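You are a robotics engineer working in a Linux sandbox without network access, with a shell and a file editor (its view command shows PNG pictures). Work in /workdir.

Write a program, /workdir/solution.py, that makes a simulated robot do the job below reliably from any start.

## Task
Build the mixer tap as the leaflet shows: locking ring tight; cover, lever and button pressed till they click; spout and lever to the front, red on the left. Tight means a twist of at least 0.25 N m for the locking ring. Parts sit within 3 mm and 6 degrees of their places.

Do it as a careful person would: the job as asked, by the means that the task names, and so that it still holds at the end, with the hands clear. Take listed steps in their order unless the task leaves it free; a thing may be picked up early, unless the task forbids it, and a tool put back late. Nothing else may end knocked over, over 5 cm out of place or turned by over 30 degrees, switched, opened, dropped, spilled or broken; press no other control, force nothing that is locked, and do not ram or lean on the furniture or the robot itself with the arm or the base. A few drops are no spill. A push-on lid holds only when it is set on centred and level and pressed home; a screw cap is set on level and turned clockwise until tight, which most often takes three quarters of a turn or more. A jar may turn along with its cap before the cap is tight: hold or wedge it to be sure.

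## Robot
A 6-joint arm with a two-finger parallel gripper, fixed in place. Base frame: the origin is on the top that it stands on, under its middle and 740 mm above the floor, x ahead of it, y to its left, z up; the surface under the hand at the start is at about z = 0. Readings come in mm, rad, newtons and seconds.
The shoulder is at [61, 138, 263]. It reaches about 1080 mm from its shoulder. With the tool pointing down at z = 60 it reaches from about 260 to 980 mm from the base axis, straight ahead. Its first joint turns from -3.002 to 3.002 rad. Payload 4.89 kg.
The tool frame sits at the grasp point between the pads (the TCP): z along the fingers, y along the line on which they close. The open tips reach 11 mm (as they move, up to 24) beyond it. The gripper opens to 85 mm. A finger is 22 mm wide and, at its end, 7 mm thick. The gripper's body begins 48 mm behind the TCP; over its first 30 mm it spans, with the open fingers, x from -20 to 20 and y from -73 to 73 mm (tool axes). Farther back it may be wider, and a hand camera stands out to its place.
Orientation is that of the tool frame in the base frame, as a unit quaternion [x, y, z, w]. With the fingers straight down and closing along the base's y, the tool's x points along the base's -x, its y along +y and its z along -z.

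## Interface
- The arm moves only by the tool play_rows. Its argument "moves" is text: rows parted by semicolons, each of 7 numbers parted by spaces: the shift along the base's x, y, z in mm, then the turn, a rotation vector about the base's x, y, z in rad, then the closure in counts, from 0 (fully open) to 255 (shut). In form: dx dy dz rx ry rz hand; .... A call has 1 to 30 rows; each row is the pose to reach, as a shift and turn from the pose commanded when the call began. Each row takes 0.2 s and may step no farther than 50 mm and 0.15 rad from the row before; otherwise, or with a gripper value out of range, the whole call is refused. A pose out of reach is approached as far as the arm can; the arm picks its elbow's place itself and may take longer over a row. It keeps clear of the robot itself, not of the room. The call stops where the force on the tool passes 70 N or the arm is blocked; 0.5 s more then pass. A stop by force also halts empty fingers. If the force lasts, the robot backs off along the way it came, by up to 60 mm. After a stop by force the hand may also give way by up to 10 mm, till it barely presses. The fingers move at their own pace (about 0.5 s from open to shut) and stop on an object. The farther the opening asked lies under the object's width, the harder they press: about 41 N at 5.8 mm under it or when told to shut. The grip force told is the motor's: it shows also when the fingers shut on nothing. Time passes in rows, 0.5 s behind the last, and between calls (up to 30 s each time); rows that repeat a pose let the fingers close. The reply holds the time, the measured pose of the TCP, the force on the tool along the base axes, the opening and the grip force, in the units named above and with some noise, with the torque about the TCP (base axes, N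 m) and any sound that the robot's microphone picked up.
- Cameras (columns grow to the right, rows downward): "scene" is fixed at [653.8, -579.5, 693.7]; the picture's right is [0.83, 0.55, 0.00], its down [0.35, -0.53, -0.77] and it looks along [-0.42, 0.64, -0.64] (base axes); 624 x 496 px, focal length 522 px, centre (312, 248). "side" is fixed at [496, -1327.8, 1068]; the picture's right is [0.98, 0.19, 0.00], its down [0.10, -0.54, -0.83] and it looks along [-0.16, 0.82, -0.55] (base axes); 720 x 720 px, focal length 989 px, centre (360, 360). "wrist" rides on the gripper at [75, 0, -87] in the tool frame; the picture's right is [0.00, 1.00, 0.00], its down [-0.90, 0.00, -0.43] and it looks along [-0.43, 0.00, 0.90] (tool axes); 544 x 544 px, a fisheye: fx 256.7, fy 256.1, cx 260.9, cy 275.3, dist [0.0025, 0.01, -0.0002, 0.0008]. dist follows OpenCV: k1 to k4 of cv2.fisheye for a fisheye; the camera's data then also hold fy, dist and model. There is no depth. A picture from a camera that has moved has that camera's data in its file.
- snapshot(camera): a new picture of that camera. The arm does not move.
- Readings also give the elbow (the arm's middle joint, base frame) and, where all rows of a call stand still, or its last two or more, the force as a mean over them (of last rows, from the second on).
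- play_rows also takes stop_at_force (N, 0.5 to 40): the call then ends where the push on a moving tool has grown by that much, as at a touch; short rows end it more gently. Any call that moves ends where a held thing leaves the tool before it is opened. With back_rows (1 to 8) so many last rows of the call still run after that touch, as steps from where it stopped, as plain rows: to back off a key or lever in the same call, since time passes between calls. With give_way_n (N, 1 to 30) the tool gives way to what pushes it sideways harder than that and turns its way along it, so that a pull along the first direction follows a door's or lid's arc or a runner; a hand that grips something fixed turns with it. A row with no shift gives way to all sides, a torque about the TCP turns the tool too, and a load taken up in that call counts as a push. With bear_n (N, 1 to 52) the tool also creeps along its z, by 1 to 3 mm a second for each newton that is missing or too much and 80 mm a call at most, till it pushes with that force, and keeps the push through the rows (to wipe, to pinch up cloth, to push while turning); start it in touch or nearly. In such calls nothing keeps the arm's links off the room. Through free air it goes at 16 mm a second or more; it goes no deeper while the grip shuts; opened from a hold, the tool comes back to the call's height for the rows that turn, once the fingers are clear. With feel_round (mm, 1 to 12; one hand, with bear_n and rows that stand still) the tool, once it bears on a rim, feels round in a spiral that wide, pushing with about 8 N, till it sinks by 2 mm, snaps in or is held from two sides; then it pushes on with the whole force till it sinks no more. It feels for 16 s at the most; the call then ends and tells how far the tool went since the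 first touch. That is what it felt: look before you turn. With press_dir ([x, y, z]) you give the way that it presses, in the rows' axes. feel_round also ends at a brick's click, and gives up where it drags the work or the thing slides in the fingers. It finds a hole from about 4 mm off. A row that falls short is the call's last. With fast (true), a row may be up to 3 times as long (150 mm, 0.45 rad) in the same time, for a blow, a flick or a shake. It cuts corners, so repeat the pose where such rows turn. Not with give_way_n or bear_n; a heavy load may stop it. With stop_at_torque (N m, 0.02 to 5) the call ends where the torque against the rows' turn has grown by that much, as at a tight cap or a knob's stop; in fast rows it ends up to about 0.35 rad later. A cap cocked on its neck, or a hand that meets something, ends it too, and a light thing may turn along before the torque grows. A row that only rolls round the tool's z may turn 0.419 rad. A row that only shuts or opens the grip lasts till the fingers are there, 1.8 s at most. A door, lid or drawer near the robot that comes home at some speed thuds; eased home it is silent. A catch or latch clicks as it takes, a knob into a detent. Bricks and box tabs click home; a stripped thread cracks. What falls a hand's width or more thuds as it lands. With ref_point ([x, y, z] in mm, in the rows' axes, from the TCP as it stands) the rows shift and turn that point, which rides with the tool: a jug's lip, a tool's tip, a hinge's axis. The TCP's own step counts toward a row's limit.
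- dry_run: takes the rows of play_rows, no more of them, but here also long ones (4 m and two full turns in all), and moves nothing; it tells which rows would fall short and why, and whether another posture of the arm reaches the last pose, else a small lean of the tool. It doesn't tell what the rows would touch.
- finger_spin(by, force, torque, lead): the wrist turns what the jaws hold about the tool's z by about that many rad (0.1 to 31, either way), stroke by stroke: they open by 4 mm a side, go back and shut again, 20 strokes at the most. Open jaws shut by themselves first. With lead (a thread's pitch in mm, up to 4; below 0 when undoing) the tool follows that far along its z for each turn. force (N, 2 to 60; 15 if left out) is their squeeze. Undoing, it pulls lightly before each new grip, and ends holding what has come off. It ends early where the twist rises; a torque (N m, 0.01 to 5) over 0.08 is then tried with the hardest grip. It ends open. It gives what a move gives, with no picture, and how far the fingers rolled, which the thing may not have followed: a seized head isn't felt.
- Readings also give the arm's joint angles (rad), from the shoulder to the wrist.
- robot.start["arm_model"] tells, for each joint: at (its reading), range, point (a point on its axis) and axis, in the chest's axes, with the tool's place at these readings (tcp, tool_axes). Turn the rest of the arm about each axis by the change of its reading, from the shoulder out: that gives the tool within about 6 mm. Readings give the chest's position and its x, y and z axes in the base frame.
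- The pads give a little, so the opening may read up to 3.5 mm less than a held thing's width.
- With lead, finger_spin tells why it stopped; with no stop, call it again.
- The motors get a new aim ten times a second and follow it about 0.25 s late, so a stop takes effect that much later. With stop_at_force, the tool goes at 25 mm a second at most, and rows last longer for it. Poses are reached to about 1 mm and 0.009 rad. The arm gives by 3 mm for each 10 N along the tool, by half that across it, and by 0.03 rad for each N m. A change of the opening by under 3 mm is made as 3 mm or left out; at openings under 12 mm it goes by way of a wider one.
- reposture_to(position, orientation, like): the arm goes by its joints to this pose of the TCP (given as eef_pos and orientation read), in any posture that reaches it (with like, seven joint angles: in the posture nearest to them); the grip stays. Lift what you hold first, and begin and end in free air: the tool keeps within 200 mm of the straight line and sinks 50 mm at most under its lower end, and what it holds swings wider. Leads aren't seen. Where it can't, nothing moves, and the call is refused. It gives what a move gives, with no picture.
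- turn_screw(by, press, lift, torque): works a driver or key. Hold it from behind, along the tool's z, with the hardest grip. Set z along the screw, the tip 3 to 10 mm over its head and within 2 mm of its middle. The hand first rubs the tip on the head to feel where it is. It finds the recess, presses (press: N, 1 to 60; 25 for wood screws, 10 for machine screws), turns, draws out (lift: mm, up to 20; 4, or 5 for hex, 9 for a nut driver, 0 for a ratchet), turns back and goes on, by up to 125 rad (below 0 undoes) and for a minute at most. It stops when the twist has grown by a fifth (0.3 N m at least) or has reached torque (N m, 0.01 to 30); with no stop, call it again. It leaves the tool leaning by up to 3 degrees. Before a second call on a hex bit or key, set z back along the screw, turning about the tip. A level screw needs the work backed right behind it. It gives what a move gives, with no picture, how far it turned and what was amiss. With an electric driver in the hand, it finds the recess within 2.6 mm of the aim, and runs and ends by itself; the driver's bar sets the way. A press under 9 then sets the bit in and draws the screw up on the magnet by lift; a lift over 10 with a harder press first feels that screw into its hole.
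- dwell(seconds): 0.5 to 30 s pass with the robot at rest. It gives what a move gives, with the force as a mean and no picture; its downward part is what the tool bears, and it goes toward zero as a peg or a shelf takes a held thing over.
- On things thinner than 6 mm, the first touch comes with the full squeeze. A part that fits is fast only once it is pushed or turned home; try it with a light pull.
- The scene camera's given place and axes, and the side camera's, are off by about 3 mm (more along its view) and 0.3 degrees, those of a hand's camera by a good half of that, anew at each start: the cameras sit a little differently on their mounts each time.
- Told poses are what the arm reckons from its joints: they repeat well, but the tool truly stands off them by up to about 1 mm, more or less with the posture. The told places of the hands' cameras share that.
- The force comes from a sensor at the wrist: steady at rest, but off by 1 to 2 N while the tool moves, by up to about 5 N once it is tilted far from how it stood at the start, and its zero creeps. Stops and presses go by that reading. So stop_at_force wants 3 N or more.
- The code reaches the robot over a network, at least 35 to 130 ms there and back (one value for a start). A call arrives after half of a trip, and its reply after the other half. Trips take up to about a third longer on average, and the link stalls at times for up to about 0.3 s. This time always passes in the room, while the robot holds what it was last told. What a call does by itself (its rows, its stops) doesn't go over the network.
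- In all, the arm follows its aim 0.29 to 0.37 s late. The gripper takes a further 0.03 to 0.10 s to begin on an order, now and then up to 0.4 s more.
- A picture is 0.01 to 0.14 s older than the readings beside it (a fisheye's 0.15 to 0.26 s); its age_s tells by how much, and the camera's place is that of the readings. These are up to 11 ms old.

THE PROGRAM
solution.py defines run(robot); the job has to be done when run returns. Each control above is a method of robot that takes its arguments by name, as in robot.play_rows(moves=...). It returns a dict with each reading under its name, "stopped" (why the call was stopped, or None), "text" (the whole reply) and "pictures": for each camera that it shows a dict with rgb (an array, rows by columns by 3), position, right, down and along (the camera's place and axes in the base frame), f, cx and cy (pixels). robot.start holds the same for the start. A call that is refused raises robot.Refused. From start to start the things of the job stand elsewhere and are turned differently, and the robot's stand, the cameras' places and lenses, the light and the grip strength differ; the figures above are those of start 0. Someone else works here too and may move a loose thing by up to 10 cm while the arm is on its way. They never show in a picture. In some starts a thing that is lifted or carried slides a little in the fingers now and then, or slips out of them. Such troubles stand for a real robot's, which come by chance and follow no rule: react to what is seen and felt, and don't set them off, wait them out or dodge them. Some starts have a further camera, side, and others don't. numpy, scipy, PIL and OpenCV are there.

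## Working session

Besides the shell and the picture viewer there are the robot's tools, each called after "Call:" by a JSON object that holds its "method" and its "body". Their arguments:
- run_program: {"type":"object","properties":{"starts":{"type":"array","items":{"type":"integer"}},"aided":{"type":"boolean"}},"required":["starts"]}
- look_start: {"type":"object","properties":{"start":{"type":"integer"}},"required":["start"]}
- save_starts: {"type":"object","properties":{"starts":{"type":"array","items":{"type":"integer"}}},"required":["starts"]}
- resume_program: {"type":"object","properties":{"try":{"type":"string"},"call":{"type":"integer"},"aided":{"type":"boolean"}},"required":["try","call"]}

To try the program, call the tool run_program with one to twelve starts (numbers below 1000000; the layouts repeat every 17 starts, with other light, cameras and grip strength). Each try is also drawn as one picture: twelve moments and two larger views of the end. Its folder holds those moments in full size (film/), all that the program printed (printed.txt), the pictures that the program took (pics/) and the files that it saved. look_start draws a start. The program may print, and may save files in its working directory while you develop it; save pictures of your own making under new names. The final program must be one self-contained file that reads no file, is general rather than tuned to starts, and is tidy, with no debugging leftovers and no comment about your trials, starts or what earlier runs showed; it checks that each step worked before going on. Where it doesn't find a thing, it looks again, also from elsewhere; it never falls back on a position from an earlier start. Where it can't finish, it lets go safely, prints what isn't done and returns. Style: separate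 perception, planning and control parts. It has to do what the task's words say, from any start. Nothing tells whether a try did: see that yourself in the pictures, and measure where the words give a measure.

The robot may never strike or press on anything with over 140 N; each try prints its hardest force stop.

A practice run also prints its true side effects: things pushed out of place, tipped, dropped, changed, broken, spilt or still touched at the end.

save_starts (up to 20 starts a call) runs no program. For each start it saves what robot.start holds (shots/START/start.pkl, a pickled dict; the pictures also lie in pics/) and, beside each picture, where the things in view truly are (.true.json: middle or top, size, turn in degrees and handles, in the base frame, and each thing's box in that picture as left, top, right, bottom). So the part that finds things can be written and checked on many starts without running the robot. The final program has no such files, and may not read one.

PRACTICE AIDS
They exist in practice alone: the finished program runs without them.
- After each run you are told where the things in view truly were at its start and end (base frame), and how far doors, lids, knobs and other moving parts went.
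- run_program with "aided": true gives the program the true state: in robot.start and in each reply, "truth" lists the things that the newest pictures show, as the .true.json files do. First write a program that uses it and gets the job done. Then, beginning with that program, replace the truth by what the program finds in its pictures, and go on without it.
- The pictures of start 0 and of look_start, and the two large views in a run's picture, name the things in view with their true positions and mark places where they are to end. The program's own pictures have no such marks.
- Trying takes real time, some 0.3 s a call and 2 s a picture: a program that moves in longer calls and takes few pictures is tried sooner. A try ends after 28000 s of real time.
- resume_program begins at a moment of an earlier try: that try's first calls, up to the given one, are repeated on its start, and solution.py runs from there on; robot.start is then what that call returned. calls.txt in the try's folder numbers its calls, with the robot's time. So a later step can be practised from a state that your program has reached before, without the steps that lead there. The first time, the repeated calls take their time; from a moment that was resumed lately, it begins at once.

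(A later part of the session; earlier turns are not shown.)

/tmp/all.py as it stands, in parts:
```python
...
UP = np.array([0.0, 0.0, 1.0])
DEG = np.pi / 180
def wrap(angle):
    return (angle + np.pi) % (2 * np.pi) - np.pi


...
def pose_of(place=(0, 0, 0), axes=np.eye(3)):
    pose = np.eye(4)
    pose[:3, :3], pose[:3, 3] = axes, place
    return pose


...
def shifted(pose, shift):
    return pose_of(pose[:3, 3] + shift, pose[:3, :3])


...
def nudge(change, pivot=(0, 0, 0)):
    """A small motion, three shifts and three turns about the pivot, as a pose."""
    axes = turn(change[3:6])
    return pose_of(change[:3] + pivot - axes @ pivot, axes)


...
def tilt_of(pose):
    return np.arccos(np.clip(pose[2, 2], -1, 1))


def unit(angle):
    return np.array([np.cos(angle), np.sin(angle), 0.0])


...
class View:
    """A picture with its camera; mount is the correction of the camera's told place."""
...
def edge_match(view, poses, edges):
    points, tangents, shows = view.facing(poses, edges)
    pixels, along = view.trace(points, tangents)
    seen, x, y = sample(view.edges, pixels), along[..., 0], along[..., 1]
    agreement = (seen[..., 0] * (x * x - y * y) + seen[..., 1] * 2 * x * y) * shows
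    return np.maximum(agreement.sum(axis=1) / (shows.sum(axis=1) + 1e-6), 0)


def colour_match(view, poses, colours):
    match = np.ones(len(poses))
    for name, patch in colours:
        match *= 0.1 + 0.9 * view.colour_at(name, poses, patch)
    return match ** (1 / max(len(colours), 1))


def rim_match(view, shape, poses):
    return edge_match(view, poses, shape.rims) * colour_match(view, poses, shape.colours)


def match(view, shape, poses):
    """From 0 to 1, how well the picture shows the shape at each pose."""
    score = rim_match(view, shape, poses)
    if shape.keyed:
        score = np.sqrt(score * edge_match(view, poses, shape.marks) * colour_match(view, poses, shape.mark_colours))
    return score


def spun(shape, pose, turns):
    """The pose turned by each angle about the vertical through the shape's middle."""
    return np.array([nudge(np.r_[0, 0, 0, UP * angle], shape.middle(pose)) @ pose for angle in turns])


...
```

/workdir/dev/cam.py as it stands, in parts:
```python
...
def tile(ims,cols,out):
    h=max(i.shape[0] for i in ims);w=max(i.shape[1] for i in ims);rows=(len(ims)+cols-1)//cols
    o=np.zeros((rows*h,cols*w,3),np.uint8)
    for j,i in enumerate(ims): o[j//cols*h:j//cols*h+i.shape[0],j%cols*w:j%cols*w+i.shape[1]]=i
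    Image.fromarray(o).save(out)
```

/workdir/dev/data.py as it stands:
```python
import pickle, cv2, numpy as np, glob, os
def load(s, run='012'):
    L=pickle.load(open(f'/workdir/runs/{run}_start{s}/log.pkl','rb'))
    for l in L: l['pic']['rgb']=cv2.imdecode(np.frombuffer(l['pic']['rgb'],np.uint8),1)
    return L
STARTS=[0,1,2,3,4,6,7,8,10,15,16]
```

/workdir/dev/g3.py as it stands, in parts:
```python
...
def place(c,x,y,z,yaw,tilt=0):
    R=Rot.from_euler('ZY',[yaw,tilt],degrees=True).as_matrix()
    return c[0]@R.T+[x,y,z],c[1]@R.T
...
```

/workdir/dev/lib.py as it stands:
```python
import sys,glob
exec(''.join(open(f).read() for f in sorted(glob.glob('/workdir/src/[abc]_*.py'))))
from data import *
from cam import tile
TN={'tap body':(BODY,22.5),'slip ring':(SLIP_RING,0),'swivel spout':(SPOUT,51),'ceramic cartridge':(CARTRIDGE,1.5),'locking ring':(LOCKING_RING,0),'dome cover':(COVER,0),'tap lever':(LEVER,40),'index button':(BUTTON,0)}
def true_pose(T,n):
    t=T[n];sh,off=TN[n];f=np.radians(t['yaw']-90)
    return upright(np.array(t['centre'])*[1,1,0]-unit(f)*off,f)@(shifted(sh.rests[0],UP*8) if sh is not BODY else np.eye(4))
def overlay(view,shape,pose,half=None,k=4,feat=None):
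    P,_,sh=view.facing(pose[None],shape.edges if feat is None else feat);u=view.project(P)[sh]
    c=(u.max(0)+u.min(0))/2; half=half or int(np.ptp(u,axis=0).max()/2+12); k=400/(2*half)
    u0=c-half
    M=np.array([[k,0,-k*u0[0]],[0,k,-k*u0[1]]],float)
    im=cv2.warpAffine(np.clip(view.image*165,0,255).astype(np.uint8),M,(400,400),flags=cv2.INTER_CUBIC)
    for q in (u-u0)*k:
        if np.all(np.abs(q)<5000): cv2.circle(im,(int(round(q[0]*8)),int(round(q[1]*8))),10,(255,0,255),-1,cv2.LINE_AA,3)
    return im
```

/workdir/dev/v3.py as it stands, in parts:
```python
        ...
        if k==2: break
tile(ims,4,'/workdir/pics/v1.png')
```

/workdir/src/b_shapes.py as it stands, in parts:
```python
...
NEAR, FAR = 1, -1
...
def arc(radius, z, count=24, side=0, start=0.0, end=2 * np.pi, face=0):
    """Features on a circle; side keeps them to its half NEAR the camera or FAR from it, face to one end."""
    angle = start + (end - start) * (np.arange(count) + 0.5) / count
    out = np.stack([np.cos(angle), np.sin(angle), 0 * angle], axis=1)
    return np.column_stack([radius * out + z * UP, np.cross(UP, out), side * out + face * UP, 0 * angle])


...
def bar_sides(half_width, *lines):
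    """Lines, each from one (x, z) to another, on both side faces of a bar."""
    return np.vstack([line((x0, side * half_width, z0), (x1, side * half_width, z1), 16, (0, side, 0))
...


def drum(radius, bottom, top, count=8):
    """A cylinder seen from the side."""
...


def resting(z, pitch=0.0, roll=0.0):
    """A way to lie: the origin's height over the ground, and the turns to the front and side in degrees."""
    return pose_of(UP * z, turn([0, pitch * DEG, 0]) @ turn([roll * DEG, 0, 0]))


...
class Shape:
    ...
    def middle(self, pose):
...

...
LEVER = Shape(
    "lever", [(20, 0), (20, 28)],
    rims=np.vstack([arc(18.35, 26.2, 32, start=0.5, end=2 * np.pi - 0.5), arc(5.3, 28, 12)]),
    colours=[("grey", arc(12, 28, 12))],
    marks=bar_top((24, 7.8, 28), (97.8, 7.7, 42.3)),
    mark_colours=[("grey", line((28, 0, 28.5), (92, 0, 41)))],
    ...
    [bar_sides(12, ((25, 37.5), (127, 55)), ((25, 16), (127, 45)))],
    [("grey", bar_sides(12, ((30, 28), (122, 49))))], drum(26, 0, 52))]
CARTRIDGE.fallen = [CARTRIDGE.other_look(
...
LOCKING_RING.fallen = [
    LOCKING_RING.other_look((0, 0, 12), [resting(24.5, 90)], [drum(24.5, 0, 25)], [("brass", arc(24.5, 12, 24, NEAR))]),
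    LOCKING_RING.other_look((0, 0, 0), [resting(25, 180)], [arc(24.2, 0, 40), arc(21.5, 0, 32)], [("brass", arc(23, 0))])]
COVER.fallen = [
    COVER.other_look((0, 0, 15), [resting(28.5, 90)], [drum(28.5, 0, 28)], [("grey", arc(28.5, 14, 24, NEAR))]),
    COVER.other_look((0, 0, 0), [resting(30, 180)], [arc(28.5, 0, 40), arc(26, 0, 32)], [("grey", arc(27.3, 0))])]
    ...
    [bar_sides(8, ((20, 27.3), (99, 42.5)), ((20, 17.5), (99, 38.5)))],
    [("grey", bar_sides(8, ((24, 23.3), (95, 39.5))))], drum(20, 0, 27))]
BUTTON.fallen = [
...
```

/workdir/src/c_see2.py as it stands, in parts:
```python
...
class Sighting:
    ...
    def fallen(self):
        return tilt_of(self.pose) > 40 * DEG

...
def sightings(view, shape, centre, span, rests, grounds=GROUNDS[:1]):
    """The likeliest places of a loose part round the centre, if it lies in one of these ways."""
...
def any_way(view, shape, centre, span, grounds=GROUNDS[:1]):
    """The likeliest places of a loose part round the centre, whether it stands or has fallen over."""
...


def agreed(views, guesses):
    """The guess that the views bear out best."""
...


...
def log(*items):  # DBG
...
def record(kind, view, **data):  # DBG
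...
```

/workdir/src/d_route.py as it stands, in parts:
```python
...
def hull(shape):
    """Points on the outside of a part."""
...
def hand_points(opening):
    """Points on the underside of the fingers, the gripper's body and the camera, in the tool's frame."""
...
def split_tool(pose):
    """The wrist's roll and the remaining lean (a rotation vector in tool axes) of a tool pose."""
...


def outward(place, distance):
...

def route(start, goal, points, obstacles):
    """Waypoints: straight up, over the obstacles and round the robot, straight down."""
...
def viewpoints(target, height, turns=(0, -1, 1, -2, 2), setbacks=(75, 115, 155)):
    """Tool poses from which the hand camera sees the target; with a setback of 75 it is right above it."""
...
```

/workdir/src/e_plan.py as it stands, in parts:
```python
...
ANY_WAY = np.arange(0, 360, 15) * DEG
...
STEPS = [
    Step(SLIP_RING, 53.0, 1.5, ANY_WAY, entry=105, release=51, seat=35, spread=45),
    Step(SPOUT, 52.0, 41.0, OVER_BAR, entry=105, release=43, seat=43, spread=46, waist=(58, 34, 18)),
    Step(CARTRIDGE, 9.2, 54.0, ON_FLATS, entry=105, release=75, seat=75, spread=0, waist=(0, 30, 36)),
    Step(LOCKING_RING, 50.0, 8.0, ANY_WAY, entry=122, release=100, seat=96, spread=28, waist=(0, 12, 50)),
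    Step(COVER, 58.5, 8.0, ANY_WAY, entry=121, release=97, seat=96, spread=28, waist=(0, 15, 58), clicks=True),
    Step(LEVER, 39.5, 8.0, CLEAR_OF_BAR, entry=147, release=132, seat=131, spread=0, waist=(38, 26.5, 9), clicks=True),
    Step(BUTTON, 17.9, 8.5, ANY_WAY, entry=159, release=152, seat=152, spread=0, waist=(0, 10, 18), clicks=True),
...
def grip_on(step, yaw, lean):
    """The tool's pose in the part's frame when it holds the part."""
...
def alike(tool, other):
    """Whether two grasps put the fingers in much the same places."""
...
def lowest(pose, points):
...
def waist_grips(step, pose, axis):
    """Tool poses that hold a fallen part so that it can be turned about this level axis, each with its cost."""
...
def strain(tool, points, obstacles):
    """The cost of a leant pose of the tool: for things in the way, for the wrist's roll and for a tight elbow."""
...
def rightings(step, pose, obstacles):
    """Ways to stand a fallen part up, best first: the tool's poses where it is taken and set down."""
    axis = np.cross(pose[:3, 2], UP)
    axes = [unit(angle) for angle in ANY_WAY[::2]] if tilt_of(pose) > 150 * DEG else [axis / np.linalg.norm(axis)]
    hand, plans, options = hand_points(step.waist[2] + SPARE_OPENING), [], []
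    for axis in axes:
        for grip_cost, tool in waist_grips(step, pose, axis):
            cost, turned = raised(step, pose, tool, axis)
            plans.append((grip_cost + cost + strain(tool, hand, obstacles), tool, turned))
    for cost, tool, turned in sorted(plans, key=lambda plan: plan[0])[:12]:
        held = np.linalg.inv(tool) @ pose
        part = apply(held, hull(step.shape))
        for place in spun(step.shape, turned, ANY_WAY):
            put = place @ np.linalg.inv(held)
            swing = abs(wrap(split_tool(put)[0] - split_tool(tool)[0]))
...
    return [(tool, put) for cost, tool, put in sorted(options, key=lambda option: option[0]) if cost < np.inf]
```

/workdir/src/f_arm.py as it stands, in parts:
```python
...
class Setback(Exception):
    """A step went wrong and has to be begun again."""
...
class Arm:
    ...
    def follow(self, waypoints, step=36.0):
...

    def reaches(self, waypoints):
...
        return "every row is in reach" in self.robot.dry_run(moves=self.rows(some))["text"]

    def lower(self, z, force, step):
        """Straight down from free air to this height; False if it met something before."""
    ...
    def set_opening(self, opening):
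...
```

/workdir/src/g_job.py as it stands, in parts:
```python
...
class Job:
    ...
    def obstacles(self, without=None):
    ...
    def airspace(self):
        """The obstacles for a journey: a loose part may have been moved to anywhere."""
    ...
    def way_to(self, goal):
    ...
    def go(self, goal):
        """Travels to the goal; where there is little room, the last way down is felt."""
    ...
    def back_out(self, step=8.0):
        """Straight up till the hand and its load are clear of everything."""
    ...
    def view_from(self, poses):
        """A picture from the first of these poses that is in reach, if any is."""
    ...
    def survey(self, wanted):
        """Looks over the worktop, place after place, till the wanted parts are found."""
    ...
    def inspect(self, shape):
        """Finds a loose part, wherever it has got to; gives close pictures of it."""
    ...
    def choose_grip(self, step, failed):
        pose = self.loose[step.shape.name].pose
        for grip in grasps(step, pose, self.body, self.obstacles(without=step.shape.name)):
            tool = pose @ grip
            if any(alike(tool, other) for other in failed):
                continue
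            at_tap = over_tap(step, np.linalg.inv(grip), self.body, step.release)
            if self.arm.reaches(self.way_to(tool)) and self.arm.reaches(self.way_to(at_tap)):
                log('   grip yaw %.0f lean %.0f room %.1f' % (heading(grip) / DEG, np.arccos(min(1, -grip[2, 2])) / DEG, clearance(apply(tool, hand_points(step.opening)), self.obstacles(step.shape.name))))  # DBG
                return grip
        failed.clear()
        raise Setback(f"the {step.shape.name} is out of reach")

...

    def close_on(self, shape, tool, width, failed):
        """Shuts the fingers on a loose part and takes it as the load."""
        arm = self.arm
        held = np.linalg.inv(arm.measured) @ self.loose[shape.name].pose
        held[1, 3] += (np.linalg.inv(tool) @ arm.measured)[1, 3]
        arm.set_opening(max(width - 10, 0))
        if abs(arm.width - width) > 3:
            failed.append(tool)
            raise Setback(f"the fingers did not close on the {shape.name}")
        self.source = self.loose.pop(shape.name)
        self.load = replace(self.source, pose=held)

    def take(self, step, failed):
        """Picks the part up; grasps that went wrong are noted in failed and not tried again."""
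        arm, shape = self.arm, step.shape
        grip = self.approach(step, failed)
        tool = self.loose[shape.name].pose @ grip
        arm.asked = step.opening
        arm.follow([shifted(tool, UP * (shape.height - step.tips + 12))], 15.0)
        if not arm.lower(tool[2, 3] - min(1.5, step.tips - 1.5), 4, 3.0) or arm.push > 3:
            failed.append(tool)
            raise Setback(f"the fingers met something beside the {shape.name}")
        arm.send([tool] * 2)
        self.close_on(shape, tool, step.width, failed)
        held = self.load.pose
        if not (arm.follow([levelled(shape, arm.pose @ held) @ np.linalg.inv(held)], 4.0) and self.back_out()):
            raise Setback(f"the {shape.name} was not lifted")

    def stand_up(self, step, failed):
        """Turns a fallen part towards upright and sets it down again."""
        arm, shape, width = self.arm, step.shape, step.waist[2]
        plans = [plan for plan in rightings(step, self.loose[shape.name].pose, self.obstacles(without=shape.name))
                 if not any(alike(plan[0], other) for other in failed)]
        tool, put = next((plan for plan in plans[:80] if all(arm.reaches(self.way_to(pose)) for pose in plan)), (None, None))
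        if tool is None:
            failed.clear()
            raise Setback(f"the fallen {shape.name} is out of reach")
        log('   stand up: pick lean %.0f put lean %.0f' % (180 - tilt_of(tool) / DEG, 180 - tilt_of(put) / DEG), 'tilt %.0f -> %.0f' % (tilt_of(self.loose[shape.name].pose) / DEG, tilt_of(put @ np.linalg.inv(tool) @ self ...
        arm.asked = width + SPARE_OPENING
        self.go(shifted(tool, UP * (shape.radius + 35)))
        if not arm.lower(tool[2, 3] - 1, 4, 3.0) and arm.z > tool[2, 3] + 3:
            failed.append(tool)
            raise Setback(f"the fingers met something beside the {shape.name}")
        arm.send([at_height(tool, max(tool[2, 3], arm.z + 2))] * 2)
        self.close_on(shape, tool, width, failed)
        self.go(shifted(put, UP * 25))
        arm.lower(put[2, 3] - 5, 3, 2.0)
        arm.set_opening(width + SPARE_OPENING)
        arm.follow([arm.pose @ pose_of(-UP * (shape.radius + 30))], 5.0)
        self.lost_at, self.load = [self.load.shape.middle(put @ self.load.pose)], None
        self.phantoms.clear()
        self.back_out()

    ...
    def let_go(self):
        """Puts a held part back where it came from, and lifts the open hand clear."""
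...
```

```bash
cd /workdir && python3 - <<'EOF'
p='/workdir/src/e_plan.py'; s=open(p).read()
s=s.replace('''        for place in spun(step.shape, turned, ANY_WAY):
            put = place @ np.linalg.inv(held)
            swing = abs(wrap(split_tool(put)[0] - split_tool(tool)[0]))
            options.append((cost + swing + strain(put, np.vstack([hand, part]), obstacles), tool, put))
''','''        for place, out in product(spun(step.shape, turned, ANY_WAY[::2]), (0, 40, 80)):
            put = pose_of(outward(place[:3, 3], out), place[:3, :3]) @ np.linalg.inv(held)
            swing = abs(split_tool(put)[0] - split_tool(tool)[0])
            options.append((cost + swing + out / 8 + strain(put, np.vstack([hand, part]), obstacles), tool, put))
''')
open(p,'w').write(s)
p='/workdir/src/g_job.py'; s=open(p).read()
a=s.index('    def stand_up'); b=s.index("        log('   stand up")
s=s[:a]+'''    def choose_righting(self, step, failed):
        name, points = step.shape.name, hand_points(step.waist[2])
        plans = rightings(step, self.loose[name].pose, self.obstacles(without=name))
        for tool, put in [plan for plan in plans if not any(alike(plan[0], other) for other in failed)][:100]:
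            if self.arm.reaches(self.way_to(tool), route(tool, put, points, self.airspace())):
                return tool, put
        failed.clear()
        raise Setback(f"the fallen {name} is out of reach")

    def stand_up(self, step, failed):
        """Turns a fallen part towards upright and sets it down again."""
        arm, shape, width = self.arm, step.shape, step.waist[2]
        tool, put = self.choose_righting(step, failed)
'''+s[b:]
s=s.replace("arm.lower(put[2, 3] - 5, 3, 2.0)","arm.lower(put[2, 3] - 10, 3, 2.0)")
s=s.replace("if self.arm.reaches(self.way_to(tool)) and self.arm.reaches(self.way_to(at_tap)):","if self.arm.reaches(self.way_to(tool), route(tool, at_tap, hand_points(step.width), self.airspace())):")
open(p,'w').write(s)
p='/workdir/src/f_arm.py'; s=open(p).read()
s=s.replace('''    def reaches(self, waypoints):
        some = waypoints[:-2:len(waypoints) // 28 + 1] + waypoints[-2:]
''','''    def reaches(self, *ways):
        """Whether the arm can go these ways, one after the other."""
        stride = sum(map(len, ways)) // (30 - 3 * len(ways)) + 1
        some = [pose for way in ways for pose in way[:-2:stride] + way[-2:]]
''')
open(p,'w').write(s)
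EOF
grep -E ' (60[5-9]|61[0-2])\.' runs/016_start20/calls.txt | tr '\n' ' '; python3 exp/res.py 017 34 5
```

```text
306 605.0 s snapshot 307 605.3 s dry_run 308 605.4 s dry_run 309 608.9 s play_rows 310 609.0 s snapshot 311 609.1 s dry_run 312 610.4 s play_rows 313 610.5 s snapshot 314 611.7 s play_rows 315 611.7 s dry_run 
```

Call:
{"method": "resume_program", "body": {"try": "017_start34", "call": 196, "aided": true}}

```text
start 34: the program ran to its end; ended at 764 s after 178 calls; force stops 0; side effects: none; picture: runs/020_start34/film.png
truly, at the start (base frame, mm): slip ring middle [-10.0, 345.0, 19.0], turned -57.0 degrees; swivel spout middle [127.0, 284.0, 35.0], turned -57.0 degrees; ceramic cartridge middle [121.0, 391.0, 44.0], turned -152.0 degrees; locking ring middle [457.0, 8.0, 21.0], turned -79.0 degrees; dome cover middle [387.0, -81.0, 23.0], turned -77.0 degrees; tap lever middle [584.0, -108.0, 30.0], turned 29.0 degrees; index button middle [526.0, -187.0, 16.0], turned 54.0 degrees; leaflet middle [417.0, 368.0, 133.0], turned -46.0 degrees; tap body middle [319.0, 149.0, 53.0], turned -45.0 degrees
truly, at the end (base frame, mm): slip ring middle [335.0, 165.0, 39.0], turned -90.0 degrees; swivel spout middle [298.0, 129.0, 70.0], turned -46.0 degrees; ceramic cartridge middle [334.0, 164.0, 111.0], turned -45.0 degrees; locking ring middle [334.0, 165.0, 108.0], turned -37.0 degrees; dome cover middle [334.0, 165.0, 111.0], turned -23.0 degrees; tap lever middle [307.0, 137.0, 153.0], turned -44.0 degrees; index button middle [335.0, 165.0, 160.0], turned -45.0 degrees; tap body middle [318.0, 149.0, 53.0], turned -45.0 degrees; leaflet middle [417.0, 368.0, 133.0], turned -46.0 degrees; lever board middle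 [513.0, -60.0, 11.0], turned -45.0 degrees; spout board middle [75.0, 322.0, 19.0], turned -58.0 degrees
Trying again: the fingers did not close on the lever.
Trying again: the fallen lever is out of reach.
Trying again: the fingers did not close on the lever.
Trying again: the fallen lever is out of reach.
Trying again: the fingers did not close on the lever.
Trying again: the fallen lever is out of reach.
True
```

```bash
cd /workdir && grep -v 'picture$' runs/020_start34/log.txt | grep -A9 'stand up\|TRUTH tap' | cut -c1-170 | awk 'NR<14 || NR>33' | head -50
```

```text
   stand up: pick lean 0 put lean 58 tilt 88 -> 30 [ 0.  -0.  16.3  1. ]
      t468 [583.8 -38.1  96.4] F[1.1 0.4 0.5] w26.9 
      t473 [583.6 -37.9  41.4] F[1.1 0.7 0.5] w26.9 
      t474 [583.5 -38.2  43.1] F[1.1 0.3 0.1] w26.9 
      t476 [583.5 -38.2  43.2] F[0.9 0.4 0.2] w12.1 
Trying again: the fingers did not close on the lever.
      t477 [583.5 -38.2  43.1] F[1.1 0.2 0.2] w24.8 
      t478 [583.5 -38.   86.4] F[0.7 0.5 0.3] w24.8 
STEP lever
      t481 [648.2 -57.4 116.4] F[0.5 0.6 0. ] w85.2 
--
   stand up: pick lean 0 put lean 59 tilt 89 -> 30 [-0.   0.  16.3  1. ]
      t528 [582.3 -38.8  97.7] F[1.  0.1 0.3] w27.5 
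   stand up: pick lean 0 put lean 59 tilt 89 -> 30 [ 0.  -0.  16.3  1. ]
      t619 [580.6 -39.9  96.6] F[0.9 0.2 0.4] w27.2 
      t624 [581.1 -39.7  40.1] F[1.  0.1 0.3] w27.2 
      t625 [580.9 -39.8  42.4] F[ 0.7  0.  -0.2] w27.2 
      t626 [580.9 -39.8  42.7] F[0.7 0.3 0.8] w11.6 
      t630 [554.5 -52.3  96. ] F[ 1.3  1.9 -1.3] w11.6 
      t632 [554.5 -52.2  72.7] F[ 1.1  2.1 -1. ] w11.6 
      t635 [554.1 -52.3  47.5] F[1.2 1.8 0. ] w11.6 stopped in row 15: FORCE; 's line, as far along as the tool got
      t637 [554.1 -52.3  47.3] F[ 1.1  1.4 -1. ] w26.9 
      t640 [595.  -65.5  72.9] F[ 1.   1.7 -0.7] w26.9 
--
   TRUTH tap lever [586.0, -37.0, 24.0] -> [549.0, -61.0, 19.0] yaw -45.0 -33.0 tilt 24
survey 0 {'button': ([525, -187, 22], 0, 0.72), 'lever': ([567, -32, 41], 23, 0.65)}
      t662 [620.9 -83.7 119.5] F[1.  0.2 1. ] w85.2 
      t665 [556.1 -53.5 119.7] F[ 1.3 -0.1  0.8] w85.2 
   spot lever 0.63 [567.1 -32.2  41. ] tilt 22.9 [0.7, 0.63] [0.5 0.2 -0.1 | -0.6 -0.6 0.8]
   grip yaw 0 lean 0 room 41.4
      t677 [566.3 -33.3 105.2] F[0.  0.4 0.6] w85.2 
   above 0.68 last 0.76 [566.6 -32.3  41.4] tilt 23.3 [-0.4 -0.1 0.4 | 0.1 -0.5 0.1]
   settled 0.68 [-0.0 -0.2 0.1 | 1.8 1.3 0.6]
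      t679 [565.9 -32.5  75.7] F[0.1 1.  0.6] w52.4 
--
   TRUTH tap lever [549.0, -61.0, 19.0] -> [305.0, 136.0, 184.0] yaw -33.0 -44.0 tilt 3
   plate 0.46 [-0.1 -0.0 -0.0 | -0.0 0.0 -0.0]
   hand lever kept 0.74 [0.5 0.6 0.8 | 0.0 -0.1 -0.7] slid 0.72 [-0.7 -0.1 0.6 | -0.0 -1.5 -0.1]
      t694 [334.  164.8 200.7] F[ 0.9  0.5 -0.5] w39.6 
      t696 [334.  164.7 184.5] F[1.2 0.3 0.2] w39.6 
   aim off [-0.12  0.08] goal z 163.4
      t699 [334.6 165.1 163.5] F[1.6 0.8 2.7] w39.6 stopped in row 11: FORCE; 's line, as far along as the tool got
   lowered gap 0.1
      t700 [334.4 165.  163.3] F[1.3 0.3 0.9] w52.9 
      t702 [333.5 164.7 197.6] F[0.8 0.4 0.1] w52.9 
--
   TRUTH tap lever [305.0, 136.0, 184.0] -> [307.0, 137.0, 153.0] yaw -44.0 -44.0 tilt 0
      t720 [ 530.2 -186.4   92.7] F[1.4 0.  0.3] w85.2 
   spot button 0.87 [ 525.3 -186.5   22.5] tilt 0.1 [0.94, 0.87] [0.3 0.5 0.1 | -0.5 -0.1 0.8]
   grip yaw -30 lean 0 room 152.0
```

```bash
cd /workdir && sed -i 's/(38, 26.5, 9)/(38, 26.5, 11.5)/' src/e_plan.py && python3 - <<'EOF'
p='/workdir/src/g_job.py'; s=open(p).read()
s=s.replace("def close_on(self, shape, tool, width, failed):","def close_on(self, shape, tool, width, tolerance, failed):")
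s=s.replace("if abs(arm.width - width) > 3:","if abs(arm.width - width) > tolerance:")
s=s.replace("self.close_on(shape, tool, step.width, failed)","self.close_on(shape, tool, step.width, 3, failed)")
s=s.replace("self.close_on(shape, tool, width, failed)","self.close_on(shape, tool, width, 6, failed)")
s=s.replace('''        for tool, put in [plan for plan in plans if not any(alike(plan[0], other) for other in failed)][:100]:
''','''        plans.sort(key=lambda plan: sum(alike(plan[0], other) for other in failed))
        for tool, put in plans[:100]:
''').replace('''        failed.clear()
        raise Setback(f"the fallen''','''        raise Setback(f"the fallen''')
open(p,'w').write(s)
EOF
cat > exp/topple.py <<'EOF'

def topple(job, step, target, place):
    """turn the part so that its tilt becomes target and put it down at place"""
    arm, shape = job.arm, step.shape
    job.inspect(shape)
    pose = job.loose[shape.name].pose
    x, z, width = step.waist
    hand = hand_points(width + 18); opts = []
    obstacles = job.obstacles(without=shape.name)
    if shape.bar_tip:
        grips = [(pose @ grip_on(step, yaw, lean), pose[:3, 0] * s) for yaw in (np.pi/2, -np.pi/2) for lean in (0.5, -0.5) for s in (1, -1)]
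        width = step.width
    else:
        ax = np.cross(pose[:3, 2], UP)
        axes = [unit(a) for a in ANY_WAY[::2]] if tilt_of(pose) < 0.3 else [-ax / np.linalg.norm(ax)]
        grips = [(t, a) for a in axes for c, t in waist_grips(step, pose, a) if c - 12 * (np.pi - tilt_of(t)) < -9]
    for tool, a in grips:
        turned = nudge(np.r_[0, 0, 0, a * (target * DEG - tilt_of(pose))], shape.middle(pose)) @ pose
        turned = shifted(turned, (place - shape.middle(turned)) * [1, 1, 0] + UP * (place[2] + 2 - lowest(turned, hull(shape))))
        put = turned @ np.linalg.inv(pose) @ tool
        if lowest(put, hand) < place[2] + 1 or lowest(put, hand[-6:]) < place[2] + 8: continue
        c = strain(tool, hand, obstacles)
        for p in spun(shape, turned, ANY_WAY[::3]):
            put = p @ np.linalg.inv(pose) @ tool
            opts.append((c + strain(put, hand, obstacles) + 10 * (np.pi - tilt_of(put)) ** 2, tool, put))
    opts.sort(key=lambda o: o[0])
    for c, tool, put in opts[:60]:
        if arm.reaches(job.way_to(tool), route(tool, put, hand, job.airspace())): break
    else: raise Setback('no topple')
    log('TOPPLE', shape.name, target, 'cost %.0f' % c)
    arm.asked = min(width + 14, 85)
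    job.go(shifted(tool, UP * 60)); arm.lower(tool[2, 3], 4, 4.0)
    job.close_on(shape, tool, width, 8, [])
    job.go(shifted(put, UP * 25)); arm.lower(put[2, 3] - 10, 3, 2.0)
    arm.set_opening(min(width + 14, 85))
    arm.follow([arm.pose @ pose_of(-UP * 60)], 5.0)
    job.lost_at, job.load = [place], None
    job.back_out()
    arm.asked = 85
    for turns, setbacks, h in (((0,1,-1), (75,), 250), ((1,-1), (0, 150), 250), ((0,1,-1), (75,), 110), ((0.8,-0.8), (5,), 110), ((-1.5,1.5), (145,), 110)):
        v = job.view_from(viewpoints(place, h, turns, setbacks))
        if v: record('data', v, shape=shape.name, target=target, pose=put @ np.linalg.inv(tool) @ pose)

def right(job, step):
    for _ in range(3):
        job.inspect(step.shape)
        if not job.loose[step.shape.name].fallen: return print(step.shape.name, 'stands')
        job.stand_up(step, [])

def work(job):
    job.survey([step.shape for step in STEPS])
    for k, targets in PLAN:
        step = STEPS[k]
        try:
            place = job.loose[step.shape.name].middle * [1, 1, 0] + UP * 8
            for target in targets: topple(job, step, target, place)
            right(job, step)
        except (Setback, GiveUp) as e:
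            print(step.shape.name, e); job.let_go()
PLAN = [(2, [90]), (3, [90, 180]), (4, [90, 180]), (6, [90, 180]), (1, [90])]
EOF
python3 exp/res.py 017 33 0 exp/topple.py; sed -n 18,26p runs/017_start33/calls.txt | tr '\n' ' '; grep -n -B3 '^body' runs/017_start33/log.txt | cut -c1-100
```

```text
18 18.0 s dry_run 19 21.7 s play_rows 20 23.6 s play_rows 21 23.7 s snapshot 22 26.5 s dry_run 23 30.2 s play_rows 24 32.2 s play_rows 25 32.2 s snapshot 26 35.0 s dry_run 10-      picture
11-      t18 [351.5  77.2 150. ] F[ 0.   0.1 -0.3] w85.2 
12-      picture
13:body [354.2  79.8   0. ] 179.7 [1.5 1.  3.1] [0.75, 0.64, 0.54, 0.73]
```

Call:
{"method": "resume_program", "body": {"try": "017_start33", "call": 2, "aided": true}}

```text
start 33: the program ran to its end; ended at 932 s after 396 calls; force stops 0; side effects: none; picture: runs/021_start33/film.png
truly, at the start (base frame, mm): slip ring middle [226.0, 396.0, 19.0], turned -83.0 degrees; swivel spout middle [323.0, 282.0, 35.0], turned -83.0 degrees; ceramic cartridge middle [372.0, 405.0, 44.0], turned 92.0 degrees; locking ring middle [234.0, -193.0, 21.0], turned 112.0 degrees; dome cover middle [234.0, -311.0, 23.0], turned 151.0 degrees; tap lever middle [372.0, -240.0, 30.0], turned 111.0 degrees; index button middle [319.0, -108.0, 16.0], turned -101.0 degrees; spout board middle [293.0, 339.0, 19.0], turned -83.0 degrees; tap body middle [331.0, 80.0, 53.0], turned -90.0 degrees; leaflet middle [551.0, 63.0, 133.0], turned -91.0 degrees
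truly, at the end (base frame, mm): slip ring middle [226.0, 396.0, 19.0], turned -83.0 degrees; swivel spout middle [313.0, 217.0, 27.0], turned -104.0 degrees; ceramic cartridge middle [369.0, 408.0, 44.0], turned 4.0 degrees; locking ring middle [224.0, -195.0, 33.0], turned 90.0 degrees; dome cover middle [220.0, -314.0, 37.0], turned 90.0 degrees; tap lever middle [372.0, -240.0, 30.0], turned 111.0 degrees; index button middle [319.0, -108.0, 16.0], turned -101.0 degrees; spout board middle [293.0, 339.0, 19.0], turned -83.0 degrees; tap body middle [331.0, 80.0, 53.0], turned -90.0 degrees; leaflet middle [551.0, 63.0, 133.0], turned -91.0 degrees; lever board middle [314.0, -210.0, 11.0], turned -90.0 degrees
cartridge stands
locking ring lost
cover the cover is not to be seen
button no topple
spout the fingers met something beside the spout
```

```bash
cd /workdir && grep -v '^      ' runs/021_start33/log.txt | grep -v "^survey" | cut -c1-150 | sed 's/\[[^]]*|[^]]*\]//' | head -60; cat > dev/v4.py <<'EOF'
from lib import *
run,s=sys.argv[1],int(sys.argv[2])
L=[l for l in load(s,run) if l['tag']=='data']
SH={sh.name:(n,sh) for n,(sh,_) in TN.items()}
ims=[]
for k in range(0,len(L),5):
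    G=L[k:k+5]; n,sh=SH[G[0]['shape']]; t=G[-1]['truth'][n]
    V=[View(l['pic'],l['mount']) for l in G]
    look=sh.fallen[0 if t['tilt']<135 else -1]
    gs=[o for v in V[2:] for o in sightings(v,look,np.array(t['centre']),30,look.rests)]+[Sighting(look,G[0]['pose'],0)]
    seen=agreed(V[2:],gs); P=seen.pose[None]
    print(n,t['centre'],t['tilt'],seen.middle.round(1),round(tilt_of(seen.pose)/DEG),'edge',[round(float(edge_match(v,P,look.rims)[0]),2) for v in V],'col',[round(float(colour_match(v,P,look.colours)[0]),2) for v in V],'all',[round(float(match(v,look,P)[0]),2) for v in V])
    ims+=[cv2.resize(overlay(V[i],look,seen.pose),(330,330),interpolation=cv2.INTER_AREA) for i in (0,2,3,4)]
tile(ims,4,'/workdir/pics/v1.png')
EOF
cd dev; python3 v4.py 021 33
```

```text
   spot cartridge 0.67 [371.6 406.1  77.8] tilt 0.1 [0.87, 0.67] 
TOPPLE cartridge 90 cost 7
   TRUTH ceramic cartridge [372.0, 405.0, 44.0] -> [359.0, 373.0, 24.0] yaw 92.0 164.0 tilt 90
   spot cartridge 0.54 [358.8 371.   23. ] tilt 92.2 [0.73, 0.54] 
   spot cartridge 0.65 [358.9 370.9  23. ] tilt 92.3 [0.77, 0.54, 0.65] 
   stand up: pick lean 46 put lean 46 tilt 92 -> 0 [ 3.   0.  14.9  1. ]
   TRUTH ceramic cartridge [359.0, 373.0, 24.0] -> [369.0, 408.0, 44.0] yaw 164.0 4.0 tilt 0
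   spot cartridge 0.68 [370.5 410.   78.5] tilt 0.2 [0.88, 0.68] 
   spot locking ring 0.81 [ 235.  -193.7   31.7] tilt 1.0 [0.88, 0.81] 
TOPPLE locking ring 90 cost 8
   TRUTH locking ring [234.0, -193.0, 21.0] -> [224.0, -195.0, 33.0] yaw 112.0 90.0 tilt 90
   spot locking ring 0.09 [353.3  80.3  41.3] tilt 179.9 [0.53, 0.09] 
   spot locking ring 0.16 [359.2  79.2  34.9] tilt 0.8 [0.16, 0.0, 0.17] 
   spot locking ring 0.05 [352.3  80.3  44.4] tilt 179.3 [0.54, 0.05] 
   spot locking ring 0.13 [359.9  79.6  33.4] tilt 179.2 [0.16, 0.04, 0.13] 
   spot cover 0.74 [ 235.5 -312.1   36.7] tilt 0.7 [0.74, 0.82] 
TOPPLE cover 90 cost 8
   TRUTH dome cover [234.0, -311.0, 23.0] -> [220.0, -314.0, 37.0] yaw 151.0 90.0 tilt 90
   spot cover 0.09 [360.8  83.6  37.7] tilt 179.0 [0.1, 0.09] 
   spot cover 0.09 [361.   83.4  36.5] tilt 179.1 [0.09, 0.1, 0.07] 
   spot cover 0.38 [497.3 -70.2  27.4] tilt 87.9 [0.38, 0.56] 
   spot cover 0.40 [498.1 -70.1  25.8] tilt 88.2 [0.4, 0.57, 0.27] 
   spot cover 0.00 [  95.4 -126.4   39.2] tilt 90.1 [0.01, 0.0] 
   spot cover 0.00 [  97.1 -125.9   38.8] tilt 90.6 [0.0, 0.02, 0.0] 
   spot cover 0.05 [391.1 183.1  31.1] tilt 90.6 [0.05, 0.09] 
   spot cover 0.13 [389.  181.5  29.7] tilt 89.7 [0.0, 0.13, 0.13] 
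   spot cover 0.10 [352.9  87.3  42.8] tilt 178.8 [0.17, 0.1] 
   spot cover 0.19 [353.8  79.8  38.3] tilt 178.4 [0.03, 0.19, 0.22] 
   spot button 0.74 [ 320.3 -107.8   22.3] tilt 0.9 [0.91, 0.74] 
   spot spout 0.67 [373.  288.1  60.5] tilt 4.6 [0.72, 0.67] 
TOPPLE spout 90 cost 12
   TRUTH swivel spout [323.0, 282.0, 35.0] -> [313.0, 216.0, 27.0] yaw -83.0 -104.0 tilt 70
   spot spout 0.39 [317.8 215.8  21.9] tilt 87.7 [0.45, 0.39] 
   spot spout 0.41 [317.6 215.6  22.4] tilt 85.9 [0.45, 0.41, 0.18] 
   stand up: pick lean 0 put lean 62 tilt 86 -> 24 [ 0.   0.  16.2  1. ]
ceramic cartridge [359.0, 373.0, 24.0] 90 [358.5 370.9  23.2] 89 edge [0.65, 0.65, 0.69, 0.56, 0.72] col [0.99, 0.99, 1.0, 0.99, 0.99] all [0.64, 0.64, 0.69, 0.55, 0.71]
locking ring [224.0, -195.0, 33.0] 90 [ 225.9 -194.3   31.4] 90 edge [0.54, 0.59, 0.43, 0.59, 0.56] col [0.73, 0.74, 0.76, 0.67, 0.64] all [0.39, 0.44, 0.33, 0.39, 0.35]
dome cover [220.0, -314.0, 37.0] 90 [ 220.9 -313.2   35.3] 92 edge [0.24, 0.45, 0.33, 0.48, 0.26] col [0.79, 0.77, 0.79, 0.78, 1.0] all [0.19, 0.35, 0.26, 0.38, 0.26]
swivel spout [313.0, 216.0, 27.0] 70 [313.7 216.1  27.2] 88 edge [0.89, 0.6, 0.87, 0.79, 0.91] col [1.0, 1.0, 1.0, 1.0, 1.0] all [0.48, 0.33, 0.52, 0.57, 0.5]
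```

View /workdir/pics/v1.png

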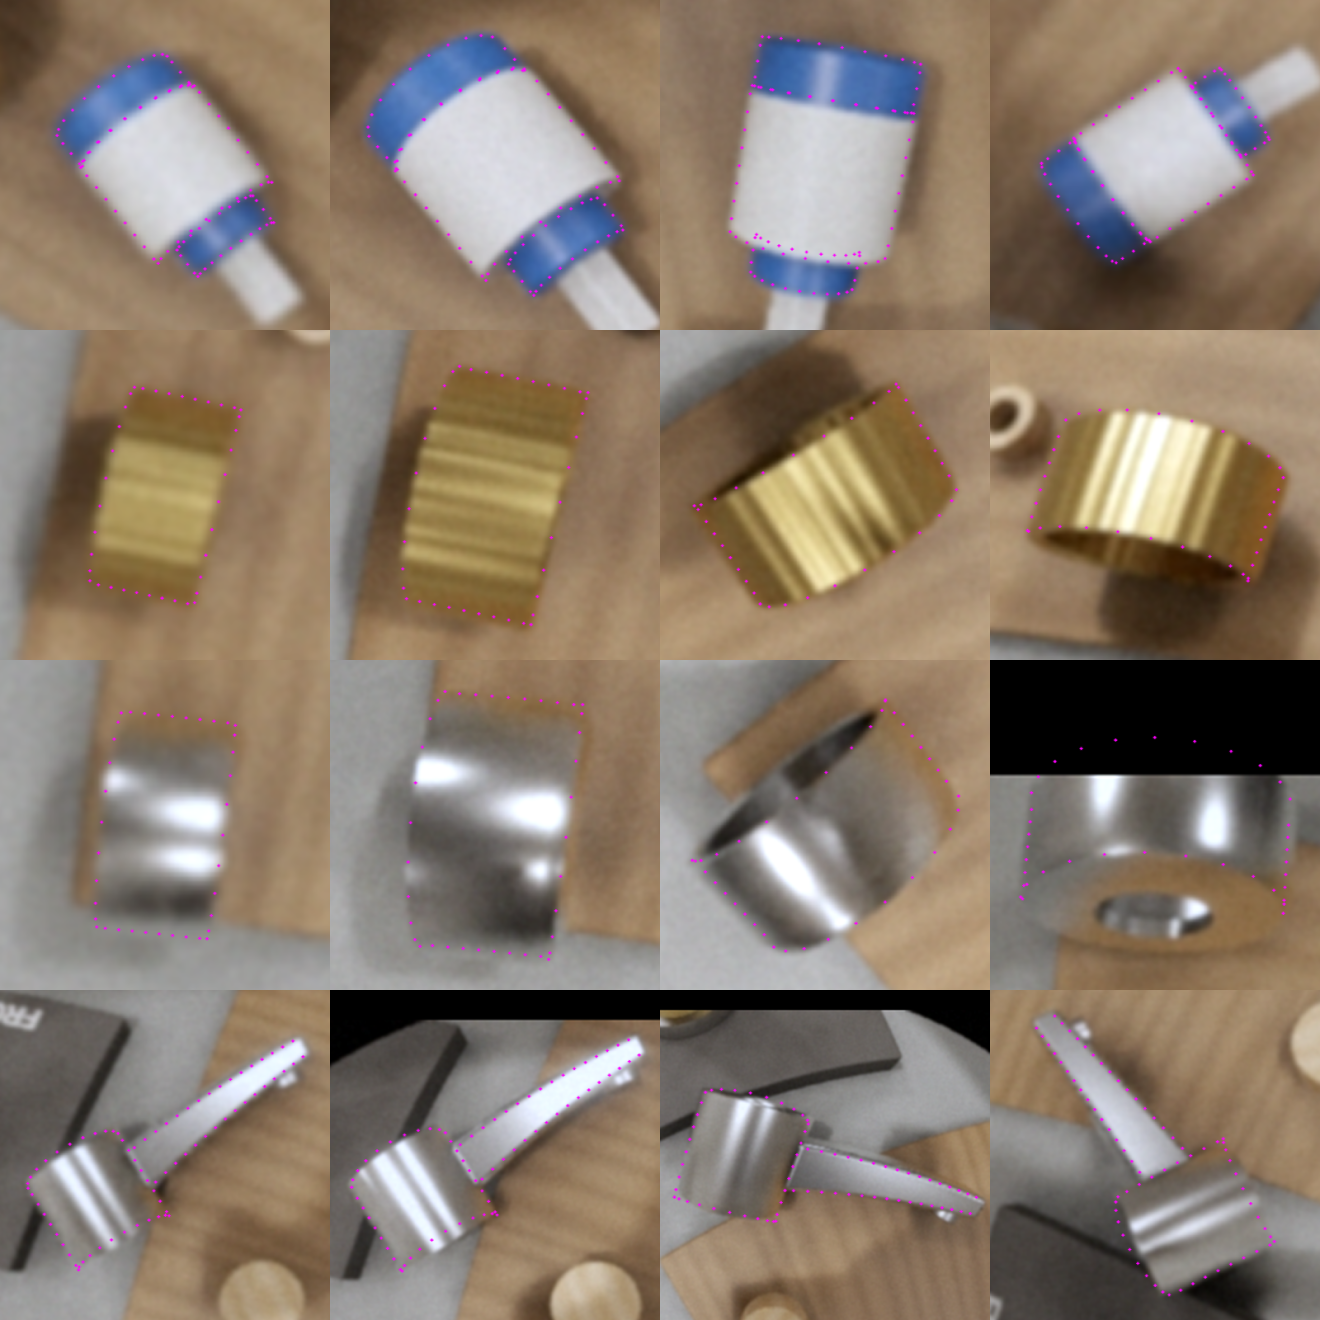

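```bash
cd /workdir && python3 - <<'EOF'
p='/workdir/src/b_shapes.py'; s=open(p).read()
s=s.replace('''def resting(''','''def crest(radius, *heights, towards=np.pi):
    """The upper side of a cylinder that lies: lower down, metal mirrors the ground and is lost against it."""
    return np.vstack([arc(radius, z, 16, NEAR, towards - 0.8, towards + 0.8) for z in heights])


def resting(''')
s=s.replace('''[drum(24.5, 0, 25)], [("brass", arc(24.5, 12, 24, NEAR))]),''','''[crest(24.5, 0, 25), drum(24.5, 0, 25)[::2]],
                            [("brass", crest(24.5, 5, 20))]),''')
s=s.replace('''[drum(28.5, 0, 28)], [("grey", arc(28.5, 14, 24, NEAR))]),''','''[crest(28.5, 0, 27.5), drum(28.5, 0, 27.5)[::3]],
                     [("grey", crest(28.5, 5, 22))]),''')
s=s.replace("drum(26, 0, 52))]","\n    np.vstack([crest(26, 0, 52, towards=side * np.pi / 2) for side in (-1, 1)]))]").replace("], \n","],\n")
s=s.replace("drum(20, 0, 27))]","\n    np.vstack([crest(20, 0, 26.5, towards=side * np.pi / 2) for side in (-1, 1)]))]").replace("], \n","],\n")
open(p,'w').write(s)
EOF
cat > dev/v5.py <<'EOF'
from lib import *
from multiprocessing import Pool
SH={sh.name:(n,sh) for n,(sh,_) in TN.items()}
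def one(l):
    n,sh=SH[l['shape']]; t=l['truth'][n]; v=View(l['pic'],l['mount']); c=np.array(t['centre'])
    F=sorted(any_way(v,sh,l.get('place',c),200),key=lambda o:-o.score)
    return n,t['tilt'],[(round(np.linalg.norm((o.middle-c)[:2])),round(tilt_of(o.pose)/DEG),round(o.score,2)) for o in F[:5]]
J=[]
for a in sys.argv[1:]:
    run,s=a.split(':'); L=load(int(s),run)
    D=[l for l in L if l['tag']=='data']
    J+=[l for k,l in enumerate(D) if k%5<2]
    J+=[l for l in L if l['tag']=='survey' and l['truth'].get(SH[l['shape']][0],{'tilt':0})['tilt']>40 and not D][:3]
for r in Pool(4).map(one,J): print(*r)
EOF
nproc; cd dev; python3 v4.py 021 33 | cut -c1-220; python3 v5.py 021:33 020:34 019:33
```

```text
2
ceramic cartridge [359.0, 373.0, 24.0] 90 [358.5 370.9  23.2] 89 edge [0.65, 0.65, 0.69, 0.56, 0.72] col [0.99, 0.99, 1.0, 0.99, 0.99] all [0.64, 0.64, 0.69, 0.55, 0.71]
locking ring [224.0, -195.0, 33.0] 90 [ 226.1 -194.    30.9] 91 edge [0.57, 0.55, 0.49, 0.57, 0.65] col [0.99, 0.94, 0.98, 0.97, 0.9] all [0.56, 0.52, 0.48, 0.55, 0.58]
dome cover [220.0, -314.0, 37.0] 90 [ 219.2 -312.7   36.5] 90 edge [0.3, 0.52, 0.39, 0.63, 0.15] col [0.96, 0.98, 0.97, 0.98, 0.63] all [0.29, 0.51, 0.38, 0.62, 0.09]
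swivel spout [313.0, 216.0, 27.0] 70 [319.1 213.2  27.3] 86 edge [0.8, 0.53, 0.78, 0.7, 0.82] col [1.0, 1.0, 1.0, 1.0, 1.0] all [0.51, 0.42, 0.4, 0.57, 0.61]
ceramic cartridge 90 [(2, 89, 0.65), (14, 90, 0.42)]
ceramic cartridge 90 [(2, 91, 0.66), (13, 89, 0.46)]
locking ring 90 [(1, 89, 0.57)]
locking ring 90 [(2, 90, 0.56)]
dome cover 90 [(205, 90, 0.72), (273, 89, 0.52), (266, 89, 0.5)]
dome cover 90 [(208, 90, 0.7), (176, 89, 0.51), (3, 90, 0.51)]
swivel spout 70 [(198, 90, 0.51), (200, 90, 0.51), (203, 89, 0.44), (206, 89, 0.42)]
swivel spout 70 [(5, 89, 0.47), (4, 90, 0.41)]
tap lever 90 [(559, 88, 0.63), (415, 90, 0.55), (415, 90, 0.54), (575, 89, 0.53), (898, 90, 0.52)]
tap lever 90 [(239, 90, 0.58), (238, 90, 0.58), (228, 91, 0.57), (234, 90, 0.56), (264, 91, 0.54)]
tap lever 90 [(499, 90, 0.51), (487, 89, 0.49), (503, 89, 0.48), (505, 89, 0.47)]
index button 53 []
index button 53 [(3, 53, 0.58), (3, 72, 0.48)]
```

```bash
cd /workdir && python3 - <<'EOF'
p='/workdir/src/b_shapes.py'; s=open(p).read()
s=s.replace("\n    np.vstack([crest(26, 0, 52, towards=side * np.pi / 2) for side in (-1, 1)]))]"," drum(26, 0, 52, 4))]")
s=s.replace("\n    np.vstack([crest(20, 0, 26.5, towards=side * np.pi / 2) for side in (-1, 1)]))]"," drum(20, 0, 27, 4))]")
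s=s.replace("def crest(radius, *heights, towards=np.pi):","def crest(radius, *heights):").replace("towards - 0.8, towards + 0.8","np.pi - 0.8, np.pi + 0.8")
open(p,'w').write(s)
EOF
cat > dev/v6.py <<'EOF'
from lib import *
def scan(V,pose,make,vals,label):
    print(label,' '.join('%.1f:%.2f'%(x,np.mean([edge_match(v,pose[None],make(x))[0] for v in V])) for x in vals))
L=[l for l in load(34,'020') if l['tag']=='spot' and l['shape']=='lever'][:3]
V=[View(l['pic'],l['mount']) for l in L]; look=LEVER.fallen[0]
seen=agreed(V,sightings(V[0],look,np.array([589,-36,24]),20,look.rests)); P=seen.pose
print(seen.middle,seen.score,[(round(float(rim_match(v,look,P[None])[0]),2),round(float(edge_match(v,P[None],look.marks)[0]),2)) for v in V])
d=np.arange(-3,3.1,.75)
top=lambda x:27.3+(x-20)*15.2/79; bot=lambda x:17.5+(x-20)*21/79
for a,b in((22,45),(45,72),(72,99)):
    scan(V,P,lambda e:bar_sides(8,((a,top(a)+e),(b,top(b)+e))),d,'top%d'%a)
    scan(V,P,lambda e:bar_sides(8,((a,bot(a)+e),(b,bot(b)+e))),d,'bot%d'%a)
scan(V,P,lambda e:arc(20,e,24,NEAR),d,'hub0'); scan(V,P,lambda e:arc(20,27+e,24,NEAR),d,'hub27')
scan(V,P,lambda e:drum(20+e,0,27)[48:],d,'flank')
EOF
cd dev; python3 v6.py
```

```text
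[583.387995   -34.56946515  25.35548741] 0.0 [(0.55, 0.3), (0.0, 0.12), (0.0, 0.15)]
top22 -3.0:0.21 -2.2:0.25 -1.5:0.28 -0.8:0.30 0.0:0.30 0.8:0.30 1.5:0.29 2.2:0.27 3.0:0.25
bot22 -3.0:0.18 -2.2:0.17 -1.5:0.16 -0.8:0.15 0.0:0.14 0.8:0.15 1.5:0.15 2.2:0.16 3.0:0.17
top45 -3.0:0.29 -2.2:0.28 -1.5:0.29 -0.8:0.29 0.0:0.29 0.8:0.29 1.5:0.28 2.2:0.28 3.0:0.27
bot45 -3.0:0.23 -2.2:0.25 -1.5:0.27 -0.8:0.28 0.0:0.29 0.8:0.29 1.5:0.30 2.2:0.29 3.0:0.29
top72 -3.0:0.28 -2.2:0.28 -1.5:0.27 -0.8:0.25 0.0:0.24 0.8:0.22 1.5:0.20 2.2:0.18 3.0:0.16
bot72 -3.0:0.30 -2.2:0.31 -1.5:0.31 -0.8:0.31 0.0:0.31 0.8:0.31 1.5:0.30 2.2:0.29 3.0:0.27
hub0 -3.0:0.11 -2.2:0.12 -1.5:0.15 -0.8:0.15 0.0:0.13 0.8:0.06 1.5:0.03 2.2:0.01 3.0:0.00
hub27 -3.0:0.05 -2.2:0.03 -1.5:0.06 -0.8:0.11 0.0:0.13 0.8:0.12 1.5:0.10 2.2:0.08 3.0:0.03
flank -3.0:0.34 -2.2:0.37 -1.5:0.38 -0.8:0.38 0.0:0.37 0.8:0.34 1.5:0.29 2.2:0.26 3.0:0.23
```

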